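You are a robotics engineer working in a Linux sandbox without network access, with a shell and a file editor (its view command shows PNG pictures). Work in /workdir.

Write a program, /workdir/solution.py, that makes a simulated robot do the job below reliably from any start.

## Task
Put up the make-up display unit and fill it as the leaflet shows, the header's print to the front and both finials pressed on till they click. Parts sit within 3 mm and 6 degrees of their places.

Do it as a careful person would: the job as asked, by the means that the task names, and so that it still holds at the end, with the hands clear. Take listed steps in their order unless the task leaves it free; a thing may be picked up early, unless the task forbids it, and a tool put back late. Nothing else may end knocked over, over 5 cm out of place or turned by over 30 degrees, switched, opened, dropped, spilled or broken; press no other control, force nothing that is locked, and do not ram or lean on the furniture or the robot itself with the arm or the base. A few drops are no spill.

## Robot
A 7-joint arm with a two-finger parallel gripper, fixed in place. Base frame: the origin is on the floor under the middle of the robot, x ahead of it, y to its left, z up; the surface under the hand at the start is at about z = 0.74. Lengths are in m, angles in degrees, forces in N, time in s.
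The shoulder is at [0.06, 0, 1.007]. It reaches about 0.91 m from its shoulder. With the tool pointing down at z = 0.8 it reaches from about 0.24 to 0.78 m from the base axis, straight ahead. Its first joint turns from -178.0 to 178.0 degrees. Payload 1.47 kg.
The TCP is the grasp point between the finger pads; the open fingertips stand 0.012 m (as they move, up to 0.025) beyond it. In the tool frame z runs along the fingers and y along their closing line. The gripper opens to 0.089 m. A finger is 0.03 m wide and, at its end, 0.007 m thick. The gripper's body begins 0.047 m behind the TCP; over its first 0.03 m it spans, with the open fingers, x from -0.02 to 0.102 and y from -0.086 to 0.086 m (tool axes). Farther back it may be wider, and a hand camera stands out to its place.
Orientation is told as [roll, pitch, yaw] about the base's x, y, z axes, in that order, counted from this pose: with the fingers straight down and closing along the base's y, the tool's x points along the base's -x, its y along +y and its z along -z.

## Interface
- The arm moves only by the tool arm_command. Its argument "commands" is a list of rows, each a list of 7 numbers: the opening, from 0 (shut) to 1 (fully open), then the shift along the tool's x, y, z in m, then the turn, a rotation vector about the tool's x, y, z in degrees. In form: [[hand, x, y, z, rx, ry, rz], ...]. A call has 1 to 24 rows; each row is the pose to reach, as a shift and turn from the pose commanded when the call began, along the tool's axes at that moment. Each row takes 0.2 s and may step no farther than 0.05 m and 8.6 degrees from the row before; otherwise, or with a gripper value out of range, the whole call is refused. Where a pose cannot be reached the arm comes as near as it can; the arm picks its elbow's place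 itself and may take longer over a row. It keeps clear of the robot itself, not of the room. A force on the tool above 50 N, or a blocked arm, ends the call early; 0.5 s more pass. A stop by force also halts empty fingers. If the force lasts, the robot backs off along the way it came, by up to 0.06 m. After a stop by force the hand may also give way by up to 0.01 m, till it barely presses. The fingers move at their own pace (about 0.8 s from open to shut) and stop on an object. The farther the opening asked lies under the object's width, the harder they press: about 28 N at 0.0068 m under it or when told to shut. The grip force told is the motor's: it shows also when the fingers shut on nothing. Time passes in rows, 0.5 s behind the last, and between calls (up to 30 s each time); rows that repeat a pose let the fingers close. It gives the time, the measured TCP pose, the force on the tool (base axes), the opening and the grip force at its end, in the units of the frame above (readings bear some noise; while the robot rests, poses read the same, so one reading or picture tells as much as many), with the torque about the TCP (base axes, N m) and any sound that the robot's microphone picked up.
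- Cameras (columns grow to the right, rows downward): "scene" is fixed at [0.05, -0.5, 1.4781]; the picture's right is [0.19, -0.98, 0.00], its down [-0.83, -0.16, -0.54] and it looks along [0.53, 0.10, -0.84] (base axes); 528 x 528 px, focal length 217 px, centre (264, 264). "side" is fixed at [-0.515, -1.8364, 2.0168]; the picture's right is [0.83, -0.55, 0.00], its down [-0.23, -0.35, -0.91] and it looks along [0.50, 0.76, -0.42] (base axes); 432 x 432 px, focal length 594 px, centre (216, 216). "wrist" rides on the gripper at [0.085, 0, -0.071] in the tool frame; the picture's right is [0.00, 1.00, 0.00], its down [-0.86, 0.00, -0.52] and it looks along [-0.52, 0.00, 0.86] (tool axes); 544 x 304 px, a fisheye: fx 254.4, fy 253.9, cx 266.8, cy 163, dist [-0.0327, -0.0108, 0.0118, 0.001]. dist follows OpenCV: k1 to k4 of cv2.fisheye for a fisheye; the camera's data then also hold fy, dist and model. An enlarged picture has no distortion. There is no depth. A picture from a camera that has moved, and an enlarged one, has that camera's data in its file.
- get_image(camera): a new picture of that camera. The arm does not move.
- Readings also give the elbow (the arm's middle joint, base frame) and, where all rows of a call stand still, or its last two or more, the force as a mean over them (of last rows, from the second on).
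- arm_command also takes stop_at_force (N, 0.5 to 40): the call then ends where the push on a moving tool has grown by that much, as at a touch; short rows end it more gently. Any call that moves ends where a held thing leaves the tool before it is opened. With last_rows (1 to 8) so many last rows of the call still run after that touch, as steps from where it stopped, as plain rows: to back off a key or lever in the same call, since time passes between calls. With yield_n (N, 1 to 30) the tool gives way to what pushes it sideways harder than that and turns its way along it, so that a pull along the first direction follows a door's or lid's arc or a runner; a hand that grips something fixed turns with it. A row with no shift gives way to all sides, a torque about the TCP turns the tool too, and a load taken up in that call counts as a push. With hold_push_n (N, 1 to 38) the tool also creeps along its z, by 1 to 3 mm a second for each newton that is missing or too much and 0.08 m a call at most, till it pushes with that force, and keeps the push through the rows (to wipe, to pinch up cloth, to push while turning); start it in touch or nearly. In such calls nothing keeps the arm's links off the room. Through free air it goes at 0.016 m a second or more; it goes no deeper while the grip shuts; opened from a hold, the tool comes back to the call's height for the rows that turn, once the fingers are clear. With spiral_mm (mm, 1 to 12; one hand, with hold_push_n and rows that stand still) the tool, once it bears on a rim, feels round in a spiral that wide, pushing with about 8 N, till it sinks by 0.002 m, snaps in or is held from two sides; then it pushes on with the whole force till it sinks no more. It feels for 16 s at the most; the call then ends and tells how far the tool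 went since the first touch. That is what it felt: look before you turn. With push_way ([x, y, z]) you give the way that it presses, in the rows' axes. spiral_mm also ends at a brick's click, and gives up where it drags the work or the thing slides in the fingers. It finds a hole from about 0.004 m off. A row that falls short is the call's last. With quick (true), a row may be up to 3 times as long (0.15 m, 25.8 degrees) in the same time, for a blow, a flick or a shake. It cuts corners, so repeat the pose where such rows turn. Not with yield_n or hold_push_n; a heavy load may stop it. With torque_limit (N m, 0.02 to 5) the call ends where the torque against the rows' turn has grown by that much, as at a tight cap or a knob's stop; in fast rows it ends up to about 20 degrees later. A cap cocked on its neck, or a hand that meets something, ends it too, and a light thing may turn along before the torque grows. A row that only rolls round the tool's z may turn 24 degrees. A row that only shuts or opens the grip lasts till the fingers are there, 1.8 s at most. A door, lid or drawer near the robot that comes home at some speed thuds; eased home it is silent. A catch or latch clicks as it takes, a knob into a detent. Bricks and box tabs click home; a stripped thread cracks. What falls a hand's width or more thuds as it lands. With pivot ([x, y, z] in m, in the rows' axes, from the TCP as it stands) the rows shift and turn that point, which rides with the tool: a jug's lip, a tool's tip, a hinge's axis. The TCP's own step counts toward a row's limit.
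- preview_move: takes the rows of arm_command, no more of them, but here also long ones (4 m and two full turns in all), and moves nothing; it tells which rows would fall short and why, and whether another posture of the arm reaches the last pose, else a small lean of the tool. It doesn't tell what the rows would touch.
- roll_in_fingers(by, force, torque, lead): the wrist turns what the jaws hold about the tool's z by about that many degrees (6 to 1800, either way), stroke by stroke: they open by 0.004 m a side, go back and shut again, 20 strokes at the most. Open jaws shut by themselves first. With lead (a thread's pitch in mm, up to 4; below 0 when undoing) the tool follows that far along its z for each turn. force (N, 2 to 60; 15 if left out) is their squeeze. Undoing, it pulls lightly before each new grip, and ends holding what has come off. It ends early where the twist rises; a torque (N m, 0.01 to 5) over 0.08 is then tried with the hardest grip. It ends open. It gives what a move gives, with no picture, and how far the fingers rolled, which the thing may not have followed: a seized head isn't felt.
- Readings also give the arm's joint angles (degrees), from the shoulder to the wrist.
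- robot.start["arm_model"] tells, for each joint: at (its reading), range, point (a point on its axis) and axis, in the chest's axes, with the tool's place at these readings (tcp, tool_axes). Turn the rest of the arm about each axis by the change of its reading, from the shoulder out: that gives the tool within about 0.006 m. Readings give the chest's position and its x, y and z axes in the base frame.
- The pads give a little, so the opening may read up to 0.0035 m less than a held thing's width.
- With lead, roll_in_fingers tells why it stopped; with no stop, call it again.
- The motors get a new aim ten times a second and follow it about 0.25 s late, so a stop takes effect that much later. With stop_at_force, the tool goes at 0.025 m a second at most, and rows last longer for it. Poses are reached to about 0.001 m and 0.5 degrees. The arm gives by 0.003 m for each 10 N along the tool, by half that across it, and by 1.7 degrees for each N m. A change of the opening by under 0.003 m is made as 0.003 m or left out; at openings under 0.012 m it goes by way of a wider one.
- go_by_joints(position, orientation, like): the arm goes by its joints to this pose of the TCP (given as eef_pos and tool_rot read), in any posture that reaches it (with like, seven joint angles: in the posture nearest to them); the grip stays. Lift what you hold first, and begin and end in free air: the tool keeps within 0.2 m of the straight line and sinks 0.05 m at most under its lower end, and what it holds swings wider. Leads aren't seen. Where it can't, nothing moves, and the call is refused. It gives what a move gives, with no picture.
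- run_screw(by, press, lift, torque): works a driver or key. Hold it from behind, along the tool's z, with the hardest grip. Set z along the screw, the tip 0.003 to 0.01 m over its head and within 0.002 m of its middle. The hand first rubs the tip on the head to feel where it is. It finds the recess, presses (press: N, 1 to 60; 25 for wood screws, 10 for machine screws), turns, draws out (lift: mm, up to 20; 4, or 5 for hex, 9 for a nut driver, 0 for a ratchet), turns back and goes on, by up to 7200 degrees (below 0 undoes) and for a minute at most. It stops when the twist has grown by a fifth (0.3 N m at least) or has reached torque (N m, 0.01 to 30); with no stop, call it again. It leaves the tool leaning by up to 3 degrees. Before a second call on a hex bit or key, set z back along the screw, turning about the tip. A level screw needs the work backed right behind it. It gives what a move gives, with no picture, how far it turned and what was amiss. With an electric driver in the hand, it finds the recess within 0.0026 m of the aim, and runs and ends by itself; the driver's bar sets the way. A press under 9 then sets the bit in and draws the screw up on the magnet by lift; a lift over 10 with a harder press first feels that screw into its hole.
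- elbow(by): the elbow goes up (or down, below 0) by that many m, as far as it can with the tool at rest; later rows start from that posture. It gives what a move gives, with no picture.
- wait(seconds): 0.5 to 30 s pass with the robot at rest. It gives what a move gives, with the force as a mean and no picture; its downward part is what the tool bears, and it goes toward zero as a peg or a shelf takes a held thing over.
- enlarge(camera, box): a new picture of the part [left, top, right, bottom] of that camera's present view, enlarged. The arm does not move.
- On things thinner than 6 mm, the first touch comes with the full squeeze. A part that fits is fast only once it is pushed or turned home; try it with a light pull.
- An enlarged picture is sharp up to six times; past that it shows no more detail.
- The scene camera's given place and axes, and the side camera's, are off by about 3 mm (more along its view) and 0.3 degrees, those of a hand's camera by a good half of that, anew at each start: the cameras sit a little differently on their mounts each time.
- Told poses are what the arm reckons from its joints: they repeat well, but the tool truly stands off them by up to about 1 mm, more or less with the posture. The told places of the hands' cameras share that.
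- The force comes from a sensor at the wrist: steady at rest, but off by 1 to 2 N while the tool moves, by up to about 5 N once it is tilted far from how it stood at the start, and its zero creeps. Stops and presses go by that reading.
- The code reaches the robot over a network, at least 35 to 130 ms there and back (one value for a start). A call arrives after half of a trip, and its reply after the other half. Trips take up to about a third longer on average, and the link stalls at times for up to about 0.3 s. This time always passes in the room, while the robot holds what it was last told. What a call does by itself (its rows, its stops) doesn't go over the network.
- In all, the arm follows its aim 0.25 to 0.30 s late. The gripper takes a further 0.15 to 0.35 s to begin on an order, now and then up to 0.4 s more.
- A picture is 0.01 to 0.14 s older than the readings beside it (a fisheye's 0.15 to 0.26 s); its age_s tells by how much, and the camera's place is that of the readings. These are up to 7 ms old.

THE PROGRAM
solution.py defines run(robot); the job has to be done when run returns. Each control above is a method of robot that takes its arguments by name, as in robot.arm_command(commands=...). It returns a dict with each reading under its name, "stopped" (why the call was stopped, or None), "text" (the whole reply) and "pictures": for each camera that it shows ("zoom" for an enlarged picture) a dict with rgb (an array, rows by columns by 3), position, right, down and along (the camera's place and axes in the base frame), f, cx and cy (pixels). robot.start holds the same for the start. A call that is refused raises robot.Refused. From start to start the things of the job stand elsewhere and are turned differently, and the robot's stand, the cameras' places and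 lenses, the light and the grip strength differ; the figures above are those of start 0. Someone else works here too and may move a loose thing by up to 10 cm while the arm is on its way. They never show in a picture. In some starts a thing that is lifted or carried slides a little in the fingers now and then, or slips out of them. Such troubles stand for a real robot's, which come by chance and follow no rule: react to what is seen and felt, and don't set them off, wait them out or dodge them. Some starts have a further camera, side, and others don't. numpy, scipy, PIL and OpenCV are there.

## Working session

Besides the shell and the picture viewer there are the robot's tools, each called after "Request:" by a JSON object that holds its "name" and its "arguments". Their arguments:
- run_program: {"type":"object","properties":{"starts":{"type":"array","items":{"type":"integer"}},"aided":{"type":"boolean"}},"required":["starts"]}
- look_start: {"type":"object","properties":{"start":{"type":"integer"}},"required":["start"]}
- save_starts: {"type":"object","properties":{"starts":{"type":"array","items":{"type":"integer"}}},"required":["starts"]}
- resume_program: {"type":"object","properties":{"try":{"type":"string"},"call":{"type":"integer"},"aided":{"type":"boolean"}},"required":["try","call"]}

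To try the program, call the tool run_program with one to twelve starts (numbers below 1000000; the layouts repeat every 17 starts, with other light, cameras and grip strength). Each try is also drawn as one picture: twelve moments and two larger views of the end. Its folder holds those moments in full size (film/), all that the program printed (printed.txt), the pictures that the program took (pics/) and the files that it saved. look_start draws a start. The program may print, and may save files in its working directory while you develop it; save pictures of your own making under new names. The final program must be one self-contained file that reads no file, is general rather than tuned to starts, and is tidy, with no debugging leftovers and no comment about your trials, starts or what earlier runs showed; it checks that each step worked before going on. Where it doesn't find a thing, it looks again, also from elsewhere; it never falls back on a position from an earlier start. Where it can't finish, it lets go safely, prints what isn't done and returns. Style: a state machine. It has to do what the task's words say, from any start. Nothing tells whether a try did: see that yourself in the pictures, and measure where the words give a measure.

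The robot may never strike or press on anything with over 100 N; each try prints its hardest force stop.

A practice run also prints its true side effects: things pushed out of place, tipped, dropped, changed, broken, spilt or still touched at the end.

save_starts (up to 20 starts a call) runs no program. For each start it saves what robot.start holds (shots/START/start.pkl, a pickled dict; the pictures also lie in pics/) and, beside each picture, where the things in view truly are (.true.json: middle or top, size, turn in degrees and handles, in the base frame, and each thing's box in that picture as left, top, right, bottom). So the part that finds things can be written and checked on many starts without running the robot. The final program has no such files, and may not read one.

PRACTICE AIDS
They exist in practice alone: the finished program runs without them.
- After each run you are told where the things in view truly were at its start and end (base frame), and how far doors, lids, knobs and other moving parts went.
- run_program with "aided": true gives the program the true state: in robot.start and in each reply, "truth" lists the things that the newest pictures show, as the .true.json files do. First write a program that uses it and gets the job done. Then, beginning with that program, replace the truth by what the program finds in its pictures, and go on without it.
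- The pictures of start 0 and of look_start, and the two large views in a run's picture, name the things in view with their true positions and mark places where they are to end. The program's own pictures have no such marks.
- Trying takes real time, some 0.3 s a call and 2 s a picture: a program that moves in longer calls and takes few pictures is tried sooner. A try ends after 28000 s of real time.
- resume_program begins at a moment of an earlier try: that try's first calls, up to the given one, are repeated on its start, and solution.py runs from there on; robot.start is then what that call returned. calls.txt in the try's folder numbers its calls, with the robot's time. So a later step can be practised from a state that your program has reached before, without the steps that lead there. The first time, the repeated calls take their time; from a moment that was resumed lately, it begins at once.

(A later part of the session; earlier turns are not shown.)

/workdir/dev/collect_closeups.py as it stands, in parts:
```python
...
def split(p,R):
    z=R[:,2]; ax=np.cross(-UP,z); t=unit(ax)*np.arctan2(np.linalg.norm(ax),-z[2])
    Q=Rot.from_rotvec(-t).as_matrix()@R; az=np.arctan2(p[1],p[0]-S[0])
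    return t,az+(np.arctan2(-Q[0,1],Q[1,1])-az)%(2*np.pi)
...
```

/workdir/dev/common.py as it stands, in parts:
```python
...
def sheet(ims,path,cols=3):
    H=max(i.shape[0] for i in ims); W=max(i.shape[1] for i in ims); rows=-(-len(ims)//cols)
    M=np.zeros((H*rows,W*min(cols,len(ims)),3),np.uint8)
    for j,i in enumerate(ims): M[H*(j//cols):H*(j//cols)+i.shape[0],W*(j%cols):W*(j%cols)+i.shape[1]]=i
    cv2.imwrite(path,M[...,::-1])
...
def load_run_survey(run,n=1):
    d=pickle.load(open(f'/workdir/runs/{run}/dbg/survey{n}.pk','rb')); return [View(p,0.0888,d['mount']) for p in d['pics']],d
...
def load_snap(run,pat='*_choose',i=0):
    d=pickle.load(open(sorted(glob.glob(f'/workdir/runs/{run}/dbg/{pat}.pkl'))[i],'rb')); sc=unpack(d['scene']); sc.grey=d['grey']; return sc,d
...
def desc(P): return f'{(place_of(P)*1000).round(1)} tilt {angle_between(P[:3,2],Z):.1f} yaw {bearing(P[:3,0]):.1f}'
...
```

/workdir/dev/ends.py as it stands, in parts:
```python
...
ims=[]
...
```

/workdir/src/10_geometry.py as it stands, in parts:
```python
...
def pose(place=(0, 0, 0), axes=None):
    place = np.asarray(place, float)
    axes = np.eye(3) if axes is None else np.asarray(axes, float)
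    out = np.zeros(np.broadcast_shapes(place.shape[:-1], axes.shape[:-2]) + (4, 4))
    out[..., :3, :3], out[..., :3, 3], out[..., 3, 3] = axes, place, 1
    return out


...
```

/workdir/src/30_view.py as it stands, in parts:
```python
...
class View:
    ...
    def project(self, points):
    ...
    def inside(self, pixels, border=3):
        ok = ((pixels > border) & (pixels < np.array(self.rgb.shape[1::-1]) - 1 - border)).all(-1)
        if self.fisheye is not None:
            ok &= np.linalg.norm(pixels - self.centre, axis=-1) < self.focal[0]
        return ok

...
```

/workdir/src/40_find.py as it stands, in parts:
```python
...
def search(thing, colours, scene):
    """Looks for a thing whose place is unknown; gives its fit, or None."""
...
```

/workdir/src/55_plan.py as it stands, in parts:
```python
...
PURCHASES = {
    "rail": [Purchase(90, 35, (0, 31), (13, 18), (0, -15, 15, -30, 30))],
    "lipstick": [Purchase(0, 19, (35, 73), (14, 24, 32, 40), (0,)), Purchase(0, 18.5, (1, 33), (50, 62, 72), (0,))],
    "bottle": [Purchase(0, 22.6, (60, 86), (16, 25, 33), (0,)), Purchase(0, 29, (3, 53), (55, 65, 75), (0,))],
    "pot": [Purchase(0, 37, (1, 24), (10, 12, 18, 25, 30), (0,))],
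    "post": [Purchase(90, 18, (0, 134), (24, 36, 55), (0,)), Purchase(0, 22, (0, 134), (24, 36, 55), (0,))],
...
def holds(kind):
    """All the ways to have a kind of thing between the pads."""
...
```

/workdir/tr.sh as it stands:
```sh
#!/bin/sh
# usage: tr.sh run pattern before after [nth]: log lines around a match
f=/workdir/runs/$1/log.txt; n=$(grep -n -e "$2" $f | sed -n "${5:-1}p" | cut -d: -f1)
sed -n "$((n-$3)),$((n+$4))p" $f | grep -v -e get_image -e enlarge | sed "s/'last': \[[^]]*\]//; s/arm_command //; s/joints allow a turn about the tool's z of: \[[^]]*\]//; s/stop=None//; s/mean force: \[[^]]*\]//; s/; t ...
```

```bash
cd /workdir; cat dev/ends.py; cat > dev/sview.py <<'EOF'
# usage: sview.py run surveyN x,y,z half_mm  -> crops around a point in every close view (with overlay of the scene after)
exec(open('/workdir/dev/common.py').read())
run,n,p,half=sys.argv[1],int(sys.argv[2]),np.array(eval(sys.argv[3]))/1000,float(sys.argv[4])/1000
views,d=load_run_survey(run,n); ims=[]
for v in views:
    if v.fisheye is None and v.inside(v.project(p[None]))[0]:
        c=v.project(p[None])[0]; r=int(half*v.focal[0]/np.linalg.norm(p-v.eye))
        im=cv2.getRectSubPix(v.rgb,(2*r,2*r),tuple(float(x) for x in c)); ims.append(cv2.resize(im,(300,300),interpolation=cv2.INTER_CUBIC))
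sheet(ims[:8],sys.argv[5] if len(sys.argv)>5 else '/workdir/v/a.png',4)
EOF
ls runs/023_start29/dbg/survey* runs/023_start32/dbg/survey* runs/023_start36/dbg/survey*
```

```text
"""ends.py GLOB: best late close view of the unit in each run"""
import sys,glob,json,os,cv2,numpy as np
ims=[]
for r in sorted(sum((glob.glob('/workdir/runs/'+g) for g in sys.argv[1:]),[])):
    if not os.path.exists(r+'/film.png'): continue
    fs=sorted(glob.glob(r+'/pics/*_zoom.json'),key=lambda f:int(os.path.basename(f).split('_')[0]))[-10:]
    f=min(fs,key=lambda f:np.linalg.norm(np.array(json.load(open(f))['position'][:2])-[0.42,-0.20]))
    im=cv2.resize(cv2.imread(f[:-5]+'.png')[:440,:440],(400,400)); cv2.putText(im,os.path.basename(r),(3,395),0,0.55,(0,255,255),2); ims.append(im)
c=min(4,len(ims)); ims+=[0*ims[0]]*(-len(ims)%c)
cv2.imwrite('/workdir/v/a.png',np.vstack([np.hstack(ims[i:i+c]) for i in range(0,len(ims),c)]))
runs/023_start29/dbg/survey1.pk
runs/023_start29/dbg/survey10.pk
runs/023_start29/dbg/survey11.pk
runs/023_start29/dbg/survey2.pk
runs/023_start29/dbg/survey3.pk
runs/023_start29/dbg/survey4.pk
runs/023_start29/dbg/survey5.pk
runs/023_start29/dbg/survey6.pk
runs/023_start29/dbg/survey7.pk
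runs/023_start29/dbg/survey8.pk
runs/023_start29/dbg/survey9.pk
runs/023_start32/dbg/survey1.pk
runs/023_start32/dbg/survey10.pk
runs/023_start32/dbg/survey11.pk
runs/023_start32/dbg/survey12.pk
runs/023_start32/dbg/survey13.pk
runs/023_start32/dbg/survey14.pk
runs/023_start32/dbg/survey15.pk
runs/023_start32/dbg/survey16.pk
runs/023_start32/dbg/survey17.pk
runs/023_start32/dbg/survey18.pk
runs/023_start32/dbg/survey19.pk
runs/023_start32/dbg/survey2.pk
runs/023_start32/dbg/survey20.pk
runs/023_start32/dbg/survey21.pk
runs/023_start32/dbg/survey3.pk
runs/023_start32/dbg/survey4.pk
runs/023_start32/dbg/survey5.pk
runs/023_start32/dbg/survey6.pk
runs/023_start32/dbg/survey7.pk
runs/023_start32/dbg/survey8.pk
runs/023_start32/dbg/survey9.pk
runs/023_start36/dbg/survey1.pk
runs/023_start36/dbg/survey2.pk
runs/023_start36/dbg/survey3.pk
runs/023_start36/dbg/survey4.pk
runs/023_start36/dbg/survey5.pk
runs/023_start36/dbg/survey6.pk
runs/023_start36/dbg/survey7.pk
runs/023_start36/dbg/survey8.pk
runs/023_start36/dbg/survey9.pk
```

```bash
cd /workdir; python3 dev/sview.py 023_start29 11 508,-5,783 60 v/a.png; python3 dev/sview.py 023_start32 21 473,133,745 60 v/b.png;  python3 dev/sview.py 023_start36 9 600,-214,760 120 v/c.png; python3 -c "
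import cv2,numpy as np
ims=[cv2.imread('/workdir/v/%s.png'%n) for n in 'abc']
W=max(i.shape[1] for i in ims)
cv2.imwrite('/workdir/v/a.png',np.vstack([np.pad(i[:300],((0,0),(0,W-i.shape[1]),(0,0))) for i in ims]))"
```

```text
(no output)
```

View /workdir/v/a.png

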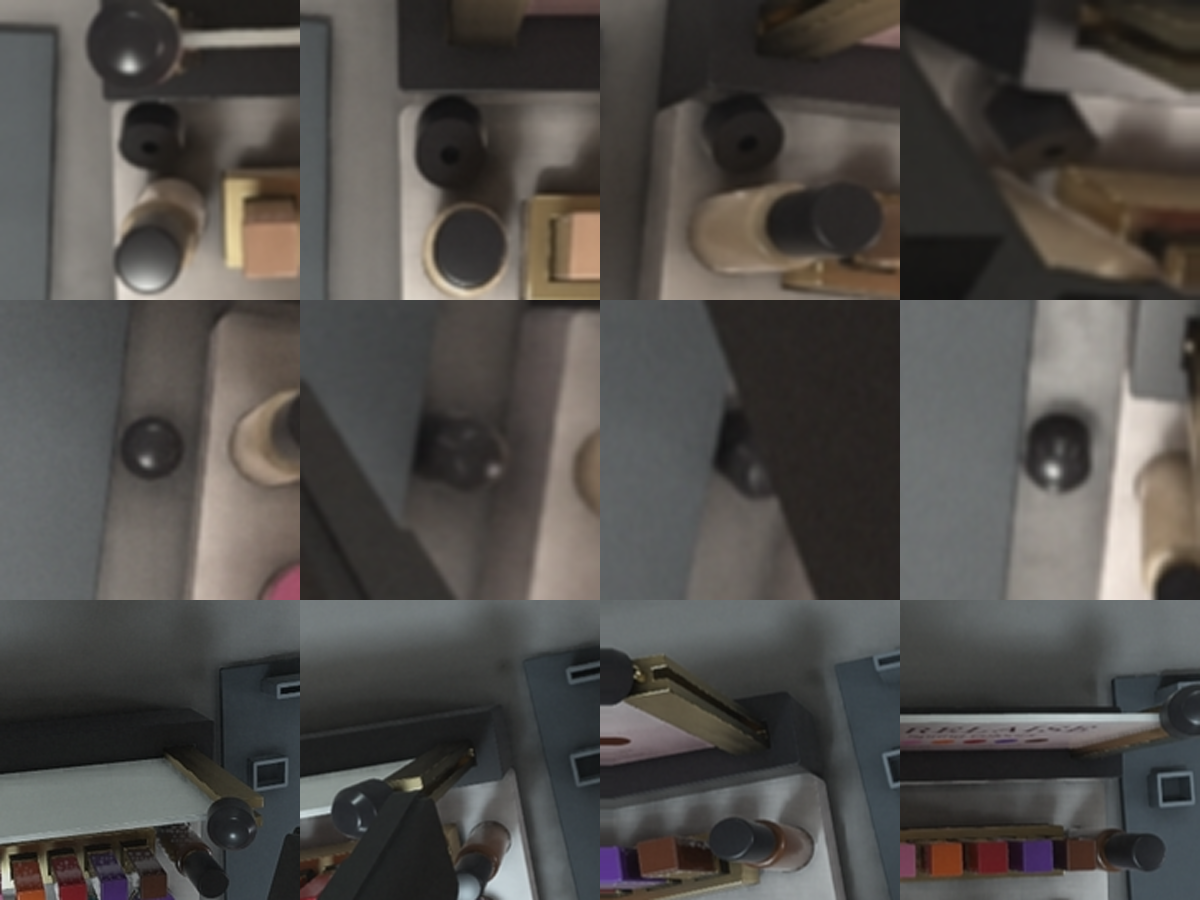

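```bash
cd /workdir; cat dev/why2.py; cat dev/simdrop.py; ls runs/023_start32/dbg/*_choose.pkl | tail -1; ls runs/023_start29/dbg/*_choose.pkl | tail -1; python3 dev/sview.py 023_start36 9 600,-214,900 40 v/a.png
```

```text
exec(open('/workdir/dev/common.py').read())
def relief_im(sc,t,r=130):
    h=Relief(sc).grown(0); c=cells(t.middle); im=cv2.applyColorMap(np.clip((h[c[0]-r:c[0]+r,c[1]-r:c[1]+r][::-1,::-1]-.74)/.1*255,0,255).astype(np.uint8),cv2.COLORMAP_TURBO)[...,::-1].copy()
    cv2.arrowedLine(im,(r,r),(int(r-50*t.pose[1,2]),int(r-50*t.pose[0,2])),(255,255,255)); return im
if __name__=='__main__':
  ims=[]
  for a in sys.argv[1:]:
    run,pat,name=a.split(':'); sc,d=load_snap(run,pat+'_choose'); t=sc.things[name]
    rel=Relief(sc,t.name); ps=picks(t,rel,(0,180))
    print(a,'mid',t.middle.round(3),'axis',t.pose[:3,2].round(2),'picks',len(ps),sorted({h.lean for _,h,_ in ps}),'best %.1f'%max([m for m,_,_ in ps],default=-99))
    ims.append(relief_im(sc,t))
  sheet(ims,'/workdir/v/a.png',4)
exec(open('/workdir/dev/simplan.py').read().split("if __name__")[0]); exec(open('/workdir/dev/why2.py').read().split("\n",1)[1].split("if __name__")[0])
def make(layouts):
  for s in layouts:
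    rng=np.random.default_rng(s); j=Job(R()); j.scene=sc=sv_scene(s); j.clicked={x.name for x in SEATS}; tool=Job.survey_poses(0)[2]; cases=[]
    for _ in range(40):
        r=step(j,tool)
        if not r: break
        m=r[0]; t=m.thing
        if not m.seat or t.kind in('header','rail'): continue
        rel=Relief(sc,t.name); h=rel.grown(0)
        for _ in range(200):
            p=t.middle+rng.uniform(0.05,1)*(sc.things[t.name].middle-t.middle)+rng.normal(size=3)*0.025
            tilt=rng.choice([0,90,180],p={'pot':[.6,.15,.25],'finial':[.5,.5,0]}.get(t.kind,[.1,.9,0]))
            P=rested(t.shape,pose(p)@turn(rng.uniform(0,360)*Z)@turn(tilt*X)@turn(90*rng.integers(4)*Z)@pose(-t.shape.middle),sc)
            if rel.lack(P[None],surface(t.shape),[(0,0)]).max()<0.5*MM:
                d=pack(sc); d[0][t.name]=(t.kind,P,t.paint,False); cases.append((s,t.name,d)); break
    pickle.dump(cases,open(f'/workdir/sv/drops{s}.pkl','wb'))
def test(layouts,only=None):
  ims=[];n=bad=0; fails=[]
  for s in layouts:
    for i,(s,name,d) in enumerate(pickle.load(open(f'/workdir/sv/drops{s}.pkl','rb'))):
        if only and f'{s}:{i}' not in only: continue
        j=Job(R()); j.scene=sc=unpack(d); j.clicked={x.name for x in SEATS}; t=sc.things[name]; out=[]; im=relief_im(sc,t,90); n+=1
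        seat=[x for x in SEATS if (x.kind,x.paint)==(t.kind,t.paint)]
        for o in sc.besides(name):
            if o.kind in PURCHASES and not any(sc.occupant(x) is o for x in SEATS) and np.linalg.norm(o.middle-t.middle)>0.15: j.setbacks[o.name]=99
        done=False
        for _ in range(5):
            r=step(j,Job.survey_poses(0)[2])
            if not r: break
            out.append(r[1]); done=r[0].seat is not None and r[0].thing.name==name
            if done or (r[0].seat and r[0].seat.step>seat[0].step): break
        if not done or only:
            bad+=not done; print(f'{s}:{i}',name,'tilt %.0f z %.0f'%(t.tilt,(lowest(t.shape,t.pose)-.74)*1000),'' if done else 'FAIL',out,flush=True)
            if not done: cv2.putText(im,f'{s}:{i}',(3,12),0,0.45,(255,255,255)); ims.append(im)
  print(bad,'of',n)
  if ims: sheet(ims,f'/workdir/v/{os.environ.get("O","a")}.png',6)
L=list(map(int,sys.argv[2].split(',')))
make(L) if sys.argv[1]=='make' else test(L,sys.argv[3:])
runs/023_start32/dbg/1122_choose.pkl
runs/023_start29/dbg/0842_choose.pkl
```

View /workdir/v/a.png

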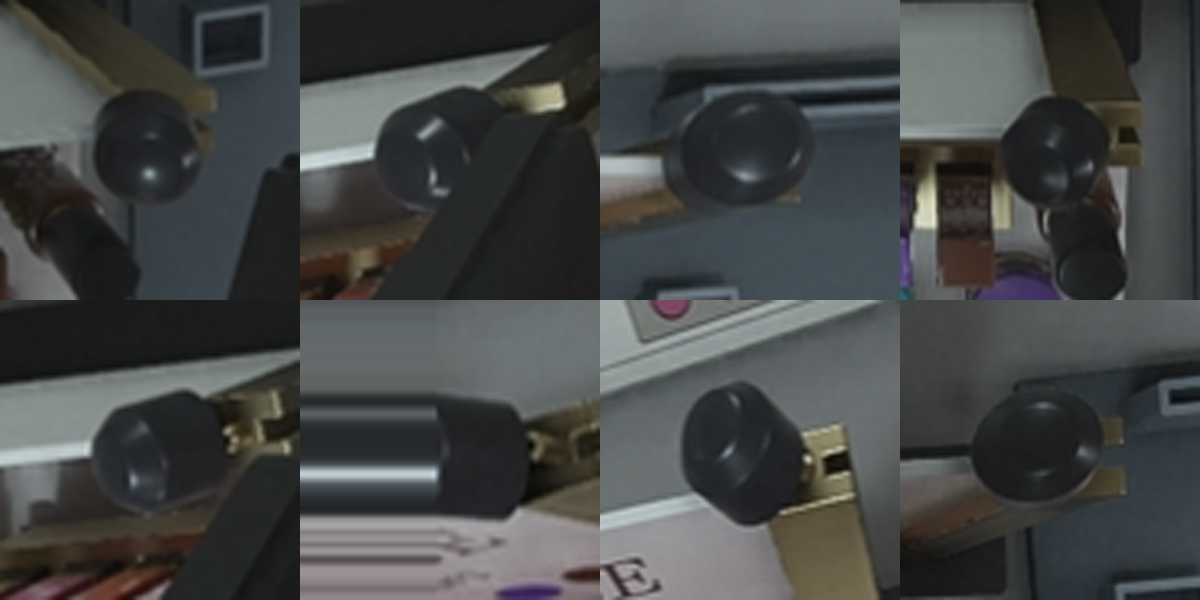

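```bash
cd /workdir; cat dev/simplan.py; python3 dev/why2.py "023_start32:1122:right finial" "023_start29:0842:left finial"; for s in 17 27 40; do echo == $s; grep -n "@@ DROP\|TROUBLE" runs/023_start$s/log.txt | cut -c1-150; tail -1 runs/023_start$s/printed.txt; ls runs/023_start$s/dbg/*_choose.pkl | tail -1; done
```

```text
exec(open('/workdir/dev/common.py').read())
class R: start={}
def step(j,tool):
    sc=j.scene; j.surveyed=True
    if j.choose() is not State.APPROACH: return None
    m=j.move; up=approach(m.pick,LOOK_HEIGHT); pts=hand_around(m.hold)
    r1=Relief(sc).route(tool,up,pts[::2],OVER_LOOSE); del sc.things[m.thing.name]
    r2=Relief(sc).route(shifted(m.pick,0.025*Z),shifted(m.place,((m.seat.depth if m.seat else 0)+HOVER)*Z),np.vstack([pts,apply(inverse(m.hold.grip),surface(m.thing.shape))])[::2],TABLE_Z)
    sc.put(m.thing.at(m.place@inverse(m.hold.grip)))
    if not m.seat: j.setbacks[m.thing.name]+=1
    return m,f"{m.thing.name}{'' if m.seat else '>down' if sc.things[m.thing.name].tilt>45 else '>up'} m{m.mark:.1f} l{m.hold.lean}"+' NOROUTE1'*(r1 is None)+' NOROUTE2'*(r2 is None)
if __name__=='__main__':
  for s in map(int,sys.argv[1].split(',')):
    j=Job(R()); j.scene=sc=sv_scene(s); j.clicked={s.name for s in SEATS}; t0=time.time(); out=[]; tool=Job.survey_poses(0)[2]
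    for _ in range(40):
        r=step(j,tool)
        if not r: break
        m,txt=r; tool=shifted(m.place,0.04*Z)
        if m.mark<float(os.environ.get('M',4)) or not m.seat or 'NOR' in txt or m.hold.lean>15 or m.thing.kind=='header': out.append(txt+(' off%.0f'%(m.hold.grip[0,3]*1000) if m.thing.kind=='header' else ''))
    print(s,'%.0fs'%(time.time()-t0),'UNDONE',[x.name for x in SEATS if not sc.occupant(x)],[x.name for x in SEATS[-2:] if sc.occupant(x) and not plan_pressing(sc,x)],'; '.join(out),flush=True)
023_start32:1122:right finial mid [0.473 0.133 0.75 ] axis [-0.  0.  1.] picks 0 [] best -99.0
023_start29:0842:left finial mid [ 0.514 -0.006  0.775] axis [ 0.58 -0.03 -0.81] picks 0 [] best -99.0
== 17
83:@@ DROP rail at 0.16 [607.6 248.8 840.7] tilt 4.7 yaw -138.6
86:!! TROUBLE (practice drop) rail
157:@@ DROP orange lipstick at 0.02 [519.6 302.7 772.1] tilt 0.3 yaw -50.9
160:!! TROUBLE (practice drop) orange lipstick
460:@@ DROP light bottle at 0.64 [ 570.4 -176.9  856.7] tilt 0.8 yaw -120.3
464:!! TROUBLE (practice drop) light bottle
1143:@@ DROP purple pot at 0.49 [ 485.7 -301.1  816.7] tilt 0.1 yaw -135.5
1146:!! TROUBLE (practice drop) purple pot
Not in place: rail, beige lipstick, pink lipstick, orange lipstick, red lipstick, purple lipstick, brown lipstick
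runs/023_start17/dbg/1019_choose.pkl
== 27
84:@@ DROP rail at 0.52 [527.3 180.7 841.8] tilt 0.4 yaw 167.4
87:!! TROUBLE (practice drop) rail
163:@@ DROP right finial at 0.94 [ 429.5 -195.8  767. ] tilt 0.1 yaw -117.5
166:!! TROUBLE (practice drop) right finial
295:@@ DROP purple lipstick at 0.61 [ 570.7 -105.4  802.2] tilt 0.2 yaw -119.9
298:!! TROUBLE (practice drop) purple lipstick
361:!! TROUBLE the purple lipstick isn't where it was
424:!! TROUBLE the purple lipstick isn't where it was
748:@@ DROP dark bottle at 0.97 [ 573.9 -138.5  794.1] tilt 0.2 yaw -110.1
751:!! TROUBLE (practice drop) dark bottle
822:!! TROUBLE the arm didn't get where it should (stopped in row 4: the held thing left the tool; the commanded pose is now the measured one)
1156:@@ DROP gold pot at 0.29 [ 527.  -141.5  859.8] tilt 0.5 yaw -119.8
1159:!! TROUBLE (practice drop) gold pot
1231:@@ DROP teal pot at 0.13 [ 501.  -370.3  806.6] tilt 0.5 yaw -118.4
1234:!! TROUBLE (practice drop) teal pot
1477:!! TROUBLE the fingers didn't close on the purple pot
Not in place: rail, beige lipstick, pink lipstick, orange lipstick, red lipstick, purple lipstick, brown lipstick, purple pot, right finial
runs/023_start27/dbg/1470_choose.pkl
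== 40
91:@@ DROP rail at 0.54 [551.2  13.6 805.5] tilt 0.2 yaw 174.9
94:!! TROUBLE (practice drop) rail
239:@@ DROP pink lipstick at 0.52 [623.2   6.7 819.8] tilt 0.2 yaw -105.4
242:!! TROUBLE (practice drop) pink lipstick
355:!! TROUBLE the arm didn't get where it should (stopped in row 7: the held thing left the tool; the commanded pose is now the measured one)
661:@@ DROP light bottle at 0.26 [ 601.3 -306.3  905.3] tilt 0.3 yaw -113.2
664:!! TROUBLE (practice drop) light bottle
737:@@ DROP dark bottle at 0.84 [ 689.1 -177.3  864.6] tilt 0.9 yaw -99.4
741:!! TROUBLE (practice drop) dark bottle
937:@@ DROP pink pot at 0.57 [ 519.7 -292.   820.6] tilt 0.3 yaw -159.7
941:!! TROUBLE (practice drop) pink pot
1083:@@ DROP teal pot at 0.74 [ 588.8 -261.1  862.6] tilt 6.7 yaw -143.8
1087:!! TROUBLE (practice drop) teal pot
1277:!! TROUBLE the arm didn't get where it should (stopped in row 8: the held thing left the tool; the commanded pose is now the measured one)
Not in place: right post, header, left finial, right finial
runs/023_start40/dbg/0768_choose.pkl
```

View /workdir/v/a.png

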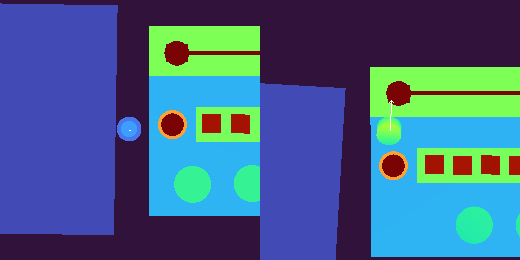

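```bash
cd /workdir; cat > dev/slips.py <<'EOF'
import glob,re,sys,numpy as np
for f in sorted(glob.glob('/workdir/runs/0[12]*/log.txt')+glob.glob('/workdir/runs/0[3-9]*/log.txt')):
    L=open(f).read().split('\n'); name=None; state=None; gp=None; gt=None
    for i,l in enumerate(L):
        m=re.match(r'== (\w+) after #(\d+) (.*)',l)
        if m: state,name=m[1],m[3]; ncall=0
        m=re.search(r'-> t([\d.]+) p(\[.*?\])',l)
        if m:
            t,p=float(m[1]),np.array(eval(m[2])); ncall+=1
            if state=='grasp': gp,gt=p,t
        if l.startswith('!! TROUBLE') and ('left the tool' in l or 'slipped' in l) and gp is not None:
            print(f.split('/')[-2],name,state,'call',ncall,'dt %.1f'%(t-gt),'dxy %.0f dz %.0f'%(np.linalg.norm((p-gp)[:2])*1000,(p-gp)[2]*1000),p.round(3),re.search(r'row \d+|slipped',l)[0])
EOF
python3 dev/slips.py; ls -d runs/0[12]*| wc -l
```

```text
47Traceback (most recent call last):
  File "/workdir/dev/slips.py", line 9, in <module>
    t,p=float(m[1]),np.array(eval(m[2])); ncall+=1
                                          ^^^^^
NameError: name 'ncall' is not defined
```

```bash
cd /workdir; sed -i 's/gp=None; gt=None/gp=None; gt=None; ncall=0/' dev/slips.py; python3 dev/slips.py; ls -d runs/0[12]*| cut -d/ -f2 | tr '\n' ' '; grep -h "held foot shift" runs/02*/log.txt | awk '{print}' | python3 -c "
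import sys,re,numpy as np
for l in sys.stdin:
    m=re.search(r'shift \[(.*?)\] turn \[(.*?)\]',l); a=np.array(m[1].split(),float); b=np.array(m[2].split(),float)
    if np.linalg.norm(a)>2.5: print(l.strip())"
```

```text
012_start0 light bottle carry call 1 dt 2.0 dxy 1 dz 27 [ 0.545 -0.01   0.868] row 4
019_start2 red lipstick carry call 4 dt 7.1 dxy 250 dz 106 [0.525 0.066 0.914] row 13
020_start9 orange lipstick carry call 1 dt 1.6 dxy 0 dz 26 [0.463 0.419 0.806] row 4
022_start11 red lipstick carry call 3 dt 5.7 dxy 54 dz 44 [0.421 0.428 0.815] row 13
022_start11 pink pot carry call 1 dt 1.4 dxy 0 dz 26 [ 0.384 -0.454  0.813] slipped
023_start27 dark bottle carry call 1 dt 1.5 dxy 1 dz 25 [ 0.503 -0.09   0.824] row 4
023_start32 right post carry call 2 dt 3.5 dxy 289 dz 49 [ 0.55  -0.124  0.927] row 9
023_start36 beige lipstick carry call 2 dt 3.2 dxy 121 dz 69 [0.576 0.068 0.88 ] row 6
023_start40 red lipstick carry call 4 dt 6.0 dxy 178 dz 82 [0.618 0.111 0.891] row 7
023_start40 right post carry call 2 dt 3.9 dxy 89 dz 86 [ 0.628 -0.428  0.948] row 8
010_start0 011_start0 012_start0 013_start0 014_start0 015_start0 016_start0 017_start0 018_start0 019_start1 019_start2 019_start3 019_start4 019_start5 019_start6 020_start10 020_start3 020_start4 020_start7 020_start8 020_start9 021_start11 021_start12 021_start13 021_start14 021_start15 021_start16 021_start17 021_start18 021_start19 021_start21 021_start22 021_start23 022_start11 022_start12 022_start14 022_start15 022_start19 022_start21 022_start23 023_start17 023_start27 023_start29 023_start31 023_start32 023_start36 023_start40 held foot shift [-0.96  0.03  6.06] turn [-0.07  0.28  0.02] share 0.87/0.88/36 ok=True
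held foot shift [ 0.65  0.08 -4.05] turn [  0.01 -25.22   0.  ] share 0.61/0.59/30 ok=True
held foot shift [1.92 0.38 4.48] turn [-0.01  1.78 -0.01] share 0.75/0.72/53 ok=True
held foot shift [-0.4   0.27  4.96] turn [-0.06  0.03  0.03] share 0.83/0.81/105 ok=True
held foot shift [0.29 0.36 5.01] turn [-0.02  0.05  0.  ] share 0.85/0.87/38 ok=True
held foot shift [-0.62 -2.09 19.85] turn [ 1.38 -4.36 -0.21] share 0.71/0.65/48 ok=True
held foot shift [-0.09  0.19  4.14] turn [ 0.06 -1.92  0.  ] share 0.80/0.82/37 ok=True
held foot shift [-0.03  0.82  4.68] turn [-0.18 -4.16  0.52] share 0.88/0.89/74 ok=True
held foot shift [-0.39 -0.02  3.76] turn [ 0.01 -0.64  0.  ] share 0.82/0.83/36 ok=True
held foot shift [-1.07  4.13 16.82] turn [-2.47  0.35  0.02] share 0.74/0.74/64 ok=True
held foot shift [ 1.02 -0.19  2.73] turn [ 0.15 -0.06 -0.07] share 0.88/0.89/30 ok=True
held foot shift [ 0.41 -0.09  3.92] turn [ 0.02  0.45 -0.  ] share 0.81/0.80/49 ok=True
held foot shift [-0.88  0.88 11.88] turn [-0.37  0.21  0.18] share 0.89/0.88/110 ok=True
held foot shift [-3.33  0.57 15.46] turn [-0.26  0.02 -0.06] share 0.84/0.78/123 ok=True
held foot shift [ 3.21 -0.12  0.86] turn [-0.02  1.47 -0.22] share 0.80/0.81/44 ok=True
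held foot shift [-3.14 -0.29  3.33] turn [ 0.34 -3.21 -0.3 ] share 0.76/0.71/52 ok=True
held foot shift [-0.85 -0.05  3.67] turn [-0.02 -3.71 -0.  ] share 0.81/0.81/34 ok=True
```

```bash
cd /workdir; sed -n 700,1010p runs/023_start32/log.txt | grep -e "dark bottle" -e SOUND -e "^== survey" -e "@@" | cut -c1-170; sed -n 700,1010p runs/023_start32/log.txt | grep -B1 -A0 -e "^== survey" | grep -o "t[0-9.]* p" | tr '\n' ' '; python3 - <<'EOF'
exec(open('/workdir/dev/common.py').read())
for k in PURCHASES: t=time.time(); print(k,len(holds(k)),round(time.time()-t,2))
print(load_snap('023_start32','1122_choose')[0].table)
EOF
```

```text
   plan dark bottle -> None mark 5.3 lean 60 w 0.029 grip [  0. -18.  49.] q7 53/-142 cpu 2.3
== approach after #420 dark bottle
   locate dark bottle [ 363.2 -312.   754.6] tilt 90.7 yaw -90.5 moved [ 0.4  0.3 -0.5] share 0.76/0.76/83
   locate dark bottle [ 363.4 -311.8  754.4] tilt 90.5 yaw -90.4 moved [ 0.2  0.1 -0. ] share 0.76/0.76/85
== grasp after #426 dark bottle
== carry after #429 dark bottle
@@ DROP dark bottle at 0.25 [ 376.7 -298.2  805.5] tilt 89.0 yaw 139.4
   SOUND ['heard: crash']
!! TROUBLE (practice drop) dark bottle
== recover after #434 dark bottle
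== survey after #435 
     dark bottle [403.1 539.5 796.6] tilt 95.7 yaw 95.4
   plan dark bottle -> dark bottle mark 3.0 lean 15 w 0.022600000000000002 grip [-0. 14. 91.] q7 144/53 cpu 0.9
== approach after #467 dark bottle
   watch low: dark bottle 0.00/0.68 e0.02/73
!! TROUBLE the dark bottle isn't where it was
== recover after #470 dark bottle
== survey after #470 
     dark bottle [403.1 539.5 796.6] tilt 95.7 yaw 95.4
   plan dark bottle -> dark bottle mark 3.0 lean 15 w 0.022600000000000002 grip [-0. 14. 91.] q7 144/53 cpu 0.8
== approach after #501 dark bottle
   watch low: dark bottle 0.00/0.68 e0.02/73
!! TROUBLE the dark bottle isn't where it was
== recover after #503 dark bottle
== survey after #503 
     dark bottle [403.1 539.5 796.6] tilt 95.7 yaw 95.4
   plan dark bottle -> dark bottle mark 3.0 lean 15 w 0.022600000000000002 grip [-0. 14. 91.] q7 144/53 cpu 0.9
== approach after #533 dark bottle
   locate dark bottle [403.1 539.5 796.6] tilt 95.7 yaw 95.4 moved [0. 0. 0.] share 0.01/0.01/84
!! TROUBLE the dark bottle isn't where it was
== recover after #536 dark bottle
== survey after #536 
t579.3 p rail 40 0.03
lipstick 387 0.41
bottle 318 0.37
pot 255 0.31
post 331 0.41
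header 98 0.06
finial 180 0.25
[[ 0.255 -0.7  ]
 [ 0.945  0.575]]
```

```bash
cd /workdir; python3 dev/why2.py "023_start17:1019:rail" "023_start27:1470:rail" "023_start27:1470:purple pot" "023_start40:0768:right post"; cp v/a.png v/b.png; python3 - <<'EOF'
exec(open('/workdir/dev/common.py').read())
for run,pat,names in (('023_start17','1019',['rail']),('023_start27','1470',['rail','purple pot','right finial','left finial','purple lipstick']),('023_start40','0768',['right post']),('023_start32','1122',['purple pot']),('023_start31','*',['teal pot'])):
    sc,d=load_snap(run,pat+'_choose',-1)
    for n in names: print(run,n,desc(sc.things[n].pose) if n in sc.things else None, sc.things[n].pose[2,:3].round(2) if n in sc.things else '')
EOF
n=$(ls runs/023_start17/dbg/survey*.pk | wc -l); python3 dev/sview.py 023_start17 $n 607,250,780 130 v/c.png;  n=$(ls runs/023_start27/dbg/survey*.pk | wc -l); python3 dev/sview.py 023_start27 $n 527,180,780 130 v/d.png; python3 -c "
import cv2,numpy as np
ims=[cv2.imread('/workdir/v/%s.png'%n) for n in 'bcd']
W=max(i.shape[1] for i in ims)
cv2.imwrite('/workdir/v/a.png',np.vstack([np.pad(i[:300],((0,0),(0,W-i.shape[1]),(0,0))) for i in ims]))"
```

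```text
023_start17:1019:rail mid [0.598 0.265 0.771] axis [-0.46  0.54 -0.7 ] picks 0 [] best -99.0
023_start27:1470:rail mid [0.556 0.206 0.765] axis [0.27 0.96 0.  ] picks 0 [] best -99.0
023_start27:1470:purple pot mid [ 0.526 -0.271  0.76 ] axis [-0.  0.  1.] picks 25 [0, 15, 30, 45, 60] best 6.0
023_start40:0768:right post mid [ 0.668 -0.41   0.757] axis [ 0.05 -1.    0.  ] picks 0 [] best -99.0
023_start17 rail [605.2 256.1 782.4] tilt 134.5 yaw -139.6 [ 0.    0.71 -0.7 ]
023_start27 rail [551.7 190.8 765.4] tilt 90.0 yaw 164.1 [-0.  1.  0.]
023_start27 purple pot [ 525.6 -270.5  747.9] tilt 0.0 yaw -119.7 [0. 0. 1.]
023_start27 right finial [648.6  84.1 888.3] tilt 0.0 yaw -76.6 [0. 0. 1.]
023_start27 left finial [453.5 282.4 740. ] tilt 0.0 yaw 80.6 [ 0. -0.  1.]
023_start27 purple lipstick [578.8 -78.7 769.2] tilt 92.5 yaw 179.4 [-0.35  0.94 -0.04]
023_start40 right post [ 664.5 -339.9  757. ] tilt 90.0 yaw 3.0 [0. 1. 0.]
023_start32 purple pot None 
023_start31 teal pot [ 468.5 -151.   752.9] tilt 0.0 yaw 120.0 [-0. -0.  1.]
```

View /workdir/v/a.png

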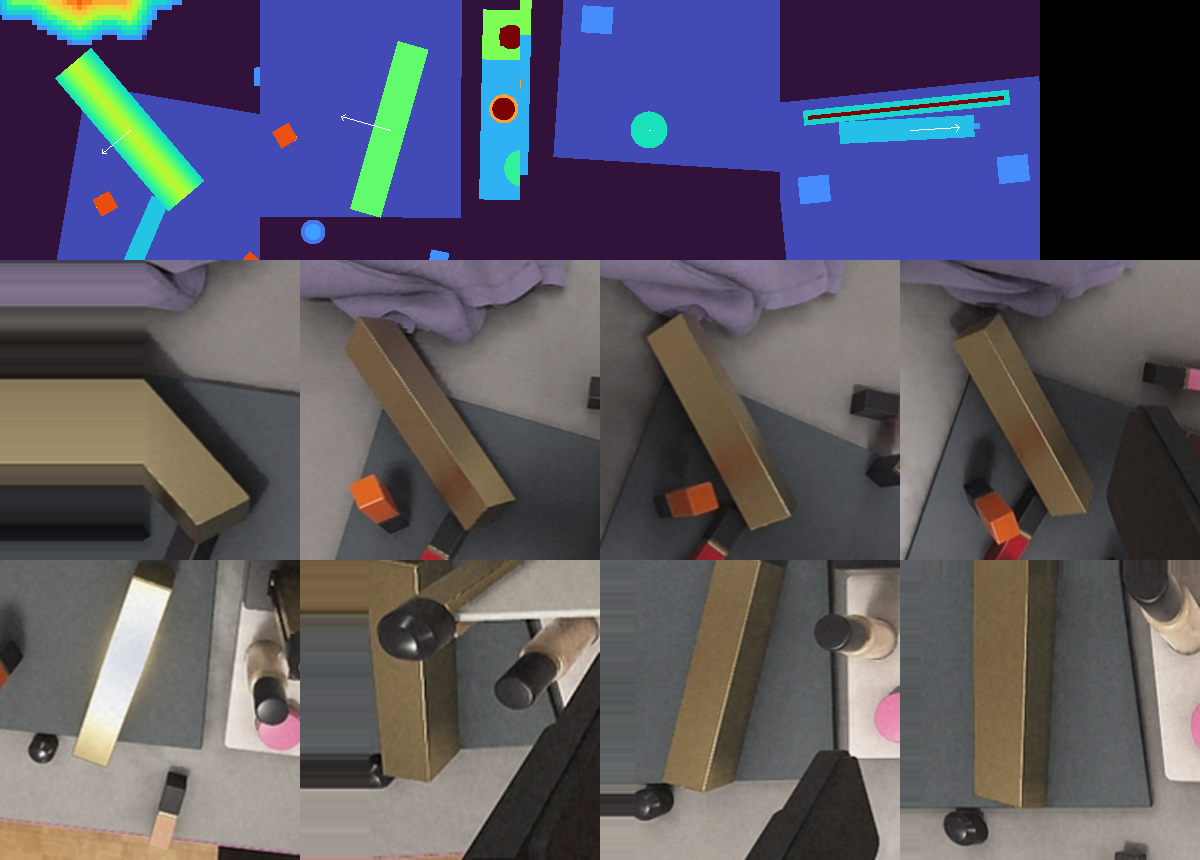

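```bash
cd /workdir; W=210 ./tr.sh 023_start27 "didn't close" 22 3; grep -n "plan .*pot\|purple pot" runs/023_start27/log.txt | cut -c1-150 | tail -32
```

```text
     right finial [ 433.2 -198.6  740. ] tilt 0.0 yaw -84.8
     pink lipstick [490.7 495.4 739.9] tilt 0.1 yaw -40.0
     purple lipstick [578.8 -78.7 769.2] tilt 92.5 yaw 179.4
     orange lipstick [549.9 310.5 747.9] tilt 0.0 yaw -59.9
     light bottle [576.6  91.7 753.1] tilt 0.1 yaw -76.0
     dark bottle [ 571.6 -128.4  753. ] tilt 0.0 yaw -106.2
     pink pot [517.4  72.7 752.9] tilt 0.0 yaw -91.1
     gold pot [ 524.9 -110.3  772.1] tilt 89.7 yaw -101.5
     teal pot [513.9 -46.4 752.9] tilt 0.0 yaw -45.9
     purple pot [ 530.4 -249.9  747.8] tilt 0.0 yaw -119.8
== choose after #835 
   plan purple pot -> None mark 12.8 lean 0 w 0.037 grip [ 0.  0. 31.] q7 2/-2 cpu 3.6
== approach after #835 purple pot
#836 {'n': 8, } -> t965.6 p[0.5301, -0.2495, 0.8683] r[0.0, 0.1, 150.1] F[0.0, 0.4, -0.1] w0.0459 q[-33, 18, 5, 111, -2, 51, 3]
   locate purple pot [ 530.1 -249.7  747.8] tilt 0.0 yaw -119.8 moved [-0.3  0.2 -0. ] share 0.75/0.75/51
== grasp after #838 purple pot
#839 {'n': 4, } -> t967.3 p[0.5302, -0.2496, 0.8076] r[-0.1, -0.3, 150.1] F[-0.1, 0.1, -0.2] w0.0459 q[-35, 24, 8, 113, -4, 43, 5]
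#840 {'stop_at_force': 6.0, 'n': 6, } -> t969.1 p[0.5297, -0.2499, 0.7792] r[-0.1, 0.2, 150.6] F[0.0, -0.2, -0.6] w0.0459 q[-35, 27, 7, 114, -5, 39, 5]
#841 {'n': 1, } -> t970.7 p[0.5297, -0.2495, 0.779] r[-0.1, 0.2, 150.6] F[-0.2, -0.1, -0.4] w0.0 q[-35, 27, 7, 114, -5, 39, 5]
#842 {'n': 1, } -> t972.3 p[0.5297, -0.2495, 0.779] r[-0.1, 0.2, 150.6] F[0.0, 0.0, -0.7] w0.0456 q[-35, 27, 7, 114, -5, 39, 5]
!! TROUBLE the fingers didn't close on the purple pot
== recover after #842 purple pot
== survey after #842 
#843 {'n': 3, } -> t973.7 p[0.53, -0.2492, 0.8689] r[-0.1, 0.2, 150.6] F[-0.3, 0.3, -0.3] w0.0456 q[-35, 18, 8, 111, -3, 51, 3]
1727:== choose after #985 purple pot
1782:     purple pot [ 525.9 -270.4  747.9] tilt 0.0 yaw -119.7
1784:   plan purple pot -> None mark 12.8 lean 0 w 0.037 grip [ 0.  0. 31.] q7 -0/-0 cpu 3.2
1785:== approach after #1016 purple pot
1789:   locate purple pot [ 525.4 -270.3  747.9] tilt 0.0 yaw -119.7 moved [-0.5  0.1 -0. ] share 0.74/0.74/52
1790:== grasp after #1019 purple pot
1794:== carry after #1022 purple pot
1798:== set_down after #1025 purple pot
1804:== release after #1029 purple pot
1808:   locate purple pot [ 525.7 -270.4  747.8] tilt 0.0 yaw -120.0 moved [ 0.3 -0.   0. ] share 0.78/0.78/52
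1809:== choose after #1032 purple pot
1864:     purple pot [ 525.7 -270.4  747.8] tilt 0.0 yaw -120.0
1866:   plan purple pot -> None mark 12.8 lean 0 w 0.037 grip [ 0.  0. 31.] q7 -0/-0 cpu 3.3
1867:== approach after #1063 purple pot
1871:   locate purple pot [ 525.3 -270.6  747.9] tilt 0.0 yaw -120.0 moved [-0.5 -0.2  0.1] share 0.75/0.75/51
1872:== grasp after #1066 purple pot
1876:== carry after #1069 purple pot
1880:== set_down after #1072 purple pot
1886:== release after #1076 purple pot
1890:   locate purple pot [ 525.6 -270.5  747.9] tilt 0.0 yaw -119.7 moved [-0.1  0.1 -0. ] share 0.80/0.80/52
1891:== choose after #1079 purple pot
1946:     purple pot [ 525.6 -270.5  747.9] tilt 0.0 yaw -119.7
1948:   plan gold pot -> None mark 6.1 lean 90 w 0.037 grip [-0. 20. 11.] q7 -2/90 cpu 5.1
2029:     purple pot [ 525.6 -270.5  747.9] tilt 0.0 yaw -119.7
2032:   plan gold pot -> None mark 6.0 lean 60 w 0.037 grip [  0. -13.  32.] q7 -48/-141 cpu 3.8
2115:     purple pot [ 525.6 -270.5  747.9] tilt 0.0 yaw -119.7
2118:   plan gold pot -> gold pot mark 11.9 lean 0 w 0.037 grip [ 0.  0. 39.] q7 7/-42 cpu 2.0
2202:     purple pot [ 525.6 -270.5  747.9] tilt 0.0 yaw -119.7
2288:     purple pot [ 525.6 -270.5  747.9] tilt 0.0 yaw -119.7
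2374:     purple pot [ 525.6 -270.5  747.9] tilt 0.0 yaw -119.7
2466:     purple pot [ 525.6 -270.5  747.9] tilt 0.0 yaw -119.7
2572:     purple pot [ 525.6 -270.5  747.9] tilt 0.0 yaw -119.7
```

```bash
cd /workdir; cp -r src /tmp/src_023; cat src/10_geometry.py | sed -n 1,101p; cat dev/ed.py
```

```text
"""Puts up the make-up display unit and fills it as the leaflet shows.

Every thing on the table has a shape model. Things are found by colour in
several pictures of the wrist camera and placed exactly by fitting the model's
edges. Grasps and routes are planned against those models, and a state machine
takes the parts through the leaflet's steps, checking each one by eye.
"""
from collections import Counter, namedtuple
from copy import copy
from enum import Enum, auto
from functools import cached_property, lru_cache
from itertools import product

import cv2
import numpy as np
from scipy import ndimage
from scipy.spatial.transform import Rotation

# ------------------------------------------------------------------ geometry
# Poses are 4 x 4 matrices, lengths are in m, angles in degrees.

MM = 0.001
X, Y, Z = np.eye(3)


def unit(v):
    v = np.asarray(v, float)
    return v / np.maximum(np.linalg.norm(v, axis=-1, keepdims=True), 1e-12)


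def dot(a, b):
    return np.sum(a * b, axis=-1)


def pose(place=(0, 0, 0), axes=None):
    place = np.asarray(place, float)
    axes = np.eye(3) if axes is None else np.asarray(axes, float)
    out = np.zeros(np.broadcast_shapes(place.shape[:-1], axes.shape[:-2]) + (4, 4))
    out[..., :3, :3], out[..., :3, 3], out[..., 3, 3] = axes, place, 1
    return out


def turn(vector):
    """The pose that turns by a rotation vector."""
    return pose(axes=Rotation.from_rotvec(vector, degrees=True).as_matrix())


def turn_of(frame):
    return Rotation.from_matrix(frame[..., :3, :3]).as_rotvec(degrees=True)


def inverse(frame):
    axes = np.swapaxes(frame[..., :3, :3], -1, -2)
    return pose(-np.einsum("...ij,...j->...i", axes, frame[..., :3, 3]), axes)


def apply(frame, points):
    """Points (n, 3) carried by one pose, or by each of several."""
    return points @ np.swapaxes(frame[..., :3, :3], -1, -2) + frame[..., None, :3, 3]


def place_of(frame):
    return frame[..., :3, 3]


def shifted(frame, by):
    return pose(by) @ frame


def turned_about(frame, point, vector):
    return pose(point) @ turn(vector) @ pose(-point) @ frame


def heading(angle):
    angle = np.radians(angle)
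    return np.stack([np.cos(angle), np.sin(angle), 0 * angle], axis=-1)


def bearing(v):
    return np.degrees(np.arctan2(v[..., 1], v[..., 0]))


def angle_between(a, b):
    return np.degrees(np.arccos(np.clip(dot(unit(a), unit(b)), -1, 1)))


def swing(a, b):
    """The shortest turn that takes direction a to direction b."""
    return unit(np.cross(a, b)) * angle_between(a, b)[..., None]


def apart(a, b):
    """How far two poses lie apart: (distance, angle)."""
    return (np.linalg.norm(place_of(a) - place_of(b), axis=-1),
            np.linalg.norm(turn_of(inverse(a) @ b), axis=-1))


def spread(half, step):
    """Evenly spread values inside -half..half, about one step apart."""
    count = max(1, int(round(2 * half / step + 0.01)))
    return ((np.arange(count) + 0.5) / count * 2 - 1) * half
def sub(p,*pairs):
    p='/workdir/'+(p if '/' in p else 'src/'+p); s=open(p).read()
    for a,b in zip(pairs[::2],pairs[1::2]):
        assert a in s,(p,a); s=s.replace(a,b)
    open(p,'w').write(s)
def between(p,a,b,new):
    p='/workdir/'+(p if '/' in p else 'src/'+p); s=open(p).read(); i=s.index(a); j=s.index(b,i) if b else len(s)
    open(p,'w').write(s[:i]+new+s[j:])
```

```bash
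cd /workdir; ls sv | tr '\n' ' '; export OMP_NUM_THREADS=1; (time python3 dev/simplan.py 0,1,2,3,4,5,6,7,8 > /tmp/plan_old_a.txt) 2>&1 | grep real & (time python3 dev/simplan.py 9,10,11,12,13,14,15,16 > /tmp/plan_old_b.txt) 2>&1 | grep real; wait; cat /tmp/plan_old_a.txt /tmp/plan_old_b.txt | cut -c1-250
```

```text
1.pk 10.pk 11.pk 12.pk 13.pk 16.pk 1700.pk 1701.pk 1702.pk 1703.pk 1704.pk 1705.pk 1706.pk 1707.pk 1708.pk 1709.pk 1710.pk 1711.pk 1712.pk 1713.pk 1714.pk 1715.pk 1716.pk 18.pk 2.pk 21.pk 22.pk 23.pk 3.pk 4.pk 5.pk 6.pk 7.pk 8.pk 9.pk drops1700.pkl drops1702.pkl drops1703.pkl drops1704.pkl drops1707.pkl drops1710.pkl drops1712.pkl drops1715.pkl scene1.pkl scene10.pkl scene11.pkl scene12.pkl scene1700.pkl scene1701.pkl scene1702.pkl scene1703.pkl scene1704.pkl scene1705.pkl scene1706.pkl scene1707.pkl scene1708.pkl scene1709.pkl scene1710.pkl scene1711.pkl scene1712.pkl scene1713.pkl scene1714.pkl scene1715.pkl scene1716.pkl scene2.pkl scene3.pkl scene4.pkl scene5.pkl scene6.pkl scene7.pkl scene8.pkl scene9.pkl real	0m0.555s
real	1m7.888s
9 23s UNDONE [] [] orange lipstick>down m6.0 l105; orange lipstick>up m6.0 l45; teal pot>up m9.9 l15; header m12.1 l0 off0
10 11s UNDONE [] [] header m7.9 l15 off-6
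11 18s UNDONE [] [] red lipstick>up m5.9 l75; purple lipstick>up m1.2 l90; light bottle>up m5.4 l60; header m12.3 l0 off0
12 14s UNDONE [] [] light bottle>up m5.4 l60; header m12.4 l0 off0
```

```bash
cd /workdir; export OMP_NUM_THREADS=1; python3 dev/simplan.py 1700,1701,1702,1703,1704,1705,1706,1707,1708 > /tmp/plan_old_a.txt 2>&1 & python3 dev/simplan.py 1709,1710,1711,1712,1713,1714,1715,1716 > /tmp/plan_old_b.txt 2>&1; wait; cat /tmp/plan_old_a.txt /tmp/plan_old_b.txt | cut -c1-230
```

```text
1700 13s UNDONE [] [] header m9.6 l0 off-20
1701 15s UNDONE [] [] light bottle>up m3.3 l45; purple pot>up m8.2 l15; header m8.1 l15 off-6
1702 12s UNDONE [] [] beige lipstick>up m4.9 l75; header m9.7 l0 off-20
1703 13s UNDONE [] [] red lipstick>up m5.4 l60; header m7.4 l15 off-6
1704 15s UNDONE [] [] brown lipstick>up m4.8 l75; purple lipstick>up m-0.6 l60; header m12.8 l0 off0
1705 108s UNDONE [] [] orange lipstick>down m5.8 l105; orange lipstick>up m5.8 l60; red lipstick>down m-2.1 l75; red lipstick>up m6.0 l75; gold pot>up m10.2 l15; header m12.2 l0 off0
1706 12s UNDONE [] [] purple lipstick>up m5.0 l75; right post m4.2 l30; header m8.6 l15 off-6
1707 16s UNDONE [] [] pink lipstick>up m5.2 l60; dark bottle>up m4.5 l60; header m12.0 l0 off0
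1708 47s UNDONE [] [] pink lipstick>up m5.4 l60; orange lipstick>up m4.0 l60; beige lipstick>down m-4.7 l135; beige lipstick m2.6 l30; header m5.9 l15 off-26
1709 22s UNDONE [] [] orange lipstick>down m6.0 l105; orange lipstick>up m6.0 l45; teal pot>up m9.9 l15; header m12.1 l0 off0
1710 10s UNDONE [] [] header m7.8 l15 off-6
1711 17s UNDONE [] [] red lipstick>up m5.9 l75; purple lipstick>up m1.6 l75; light bottle>up m5.4 l60; header m12.3 l0 off0
1712 13s UNDONE [] [] light bottle>up m5.4 l60; header m12.4 l0 off0
1713 33s UNDONE [] [] purple lipstick>down m5.8 l105; purple lipstick>up m5.8 l60; brown lipstick>down m5.8 l90; brown lipstick m2.6 l30; right post>up m12.9 l0; gold pot>up m4.3 l30; header m12.3 l0 off0
1714 16s UNDONE [] [] beige lipstick>up m5.0 l75; pink pot>up m11.6 l15; header m11.6 l0 off0
1715 13s UNDONE [] [] dark bottle>up m5.4 l60; header m12.2 l0 off0
1716 37s UNDONE [] [] orange lipstick>up m5.9 l75; red lipstick>down m5.8 l90; red lipstick>up m5.8 l60; beige lipstick>down m5.8 l105; beige lipstick>up m5.8 l60; pink pot>up m11.0 l15; header m9.7 l0 off-20
```

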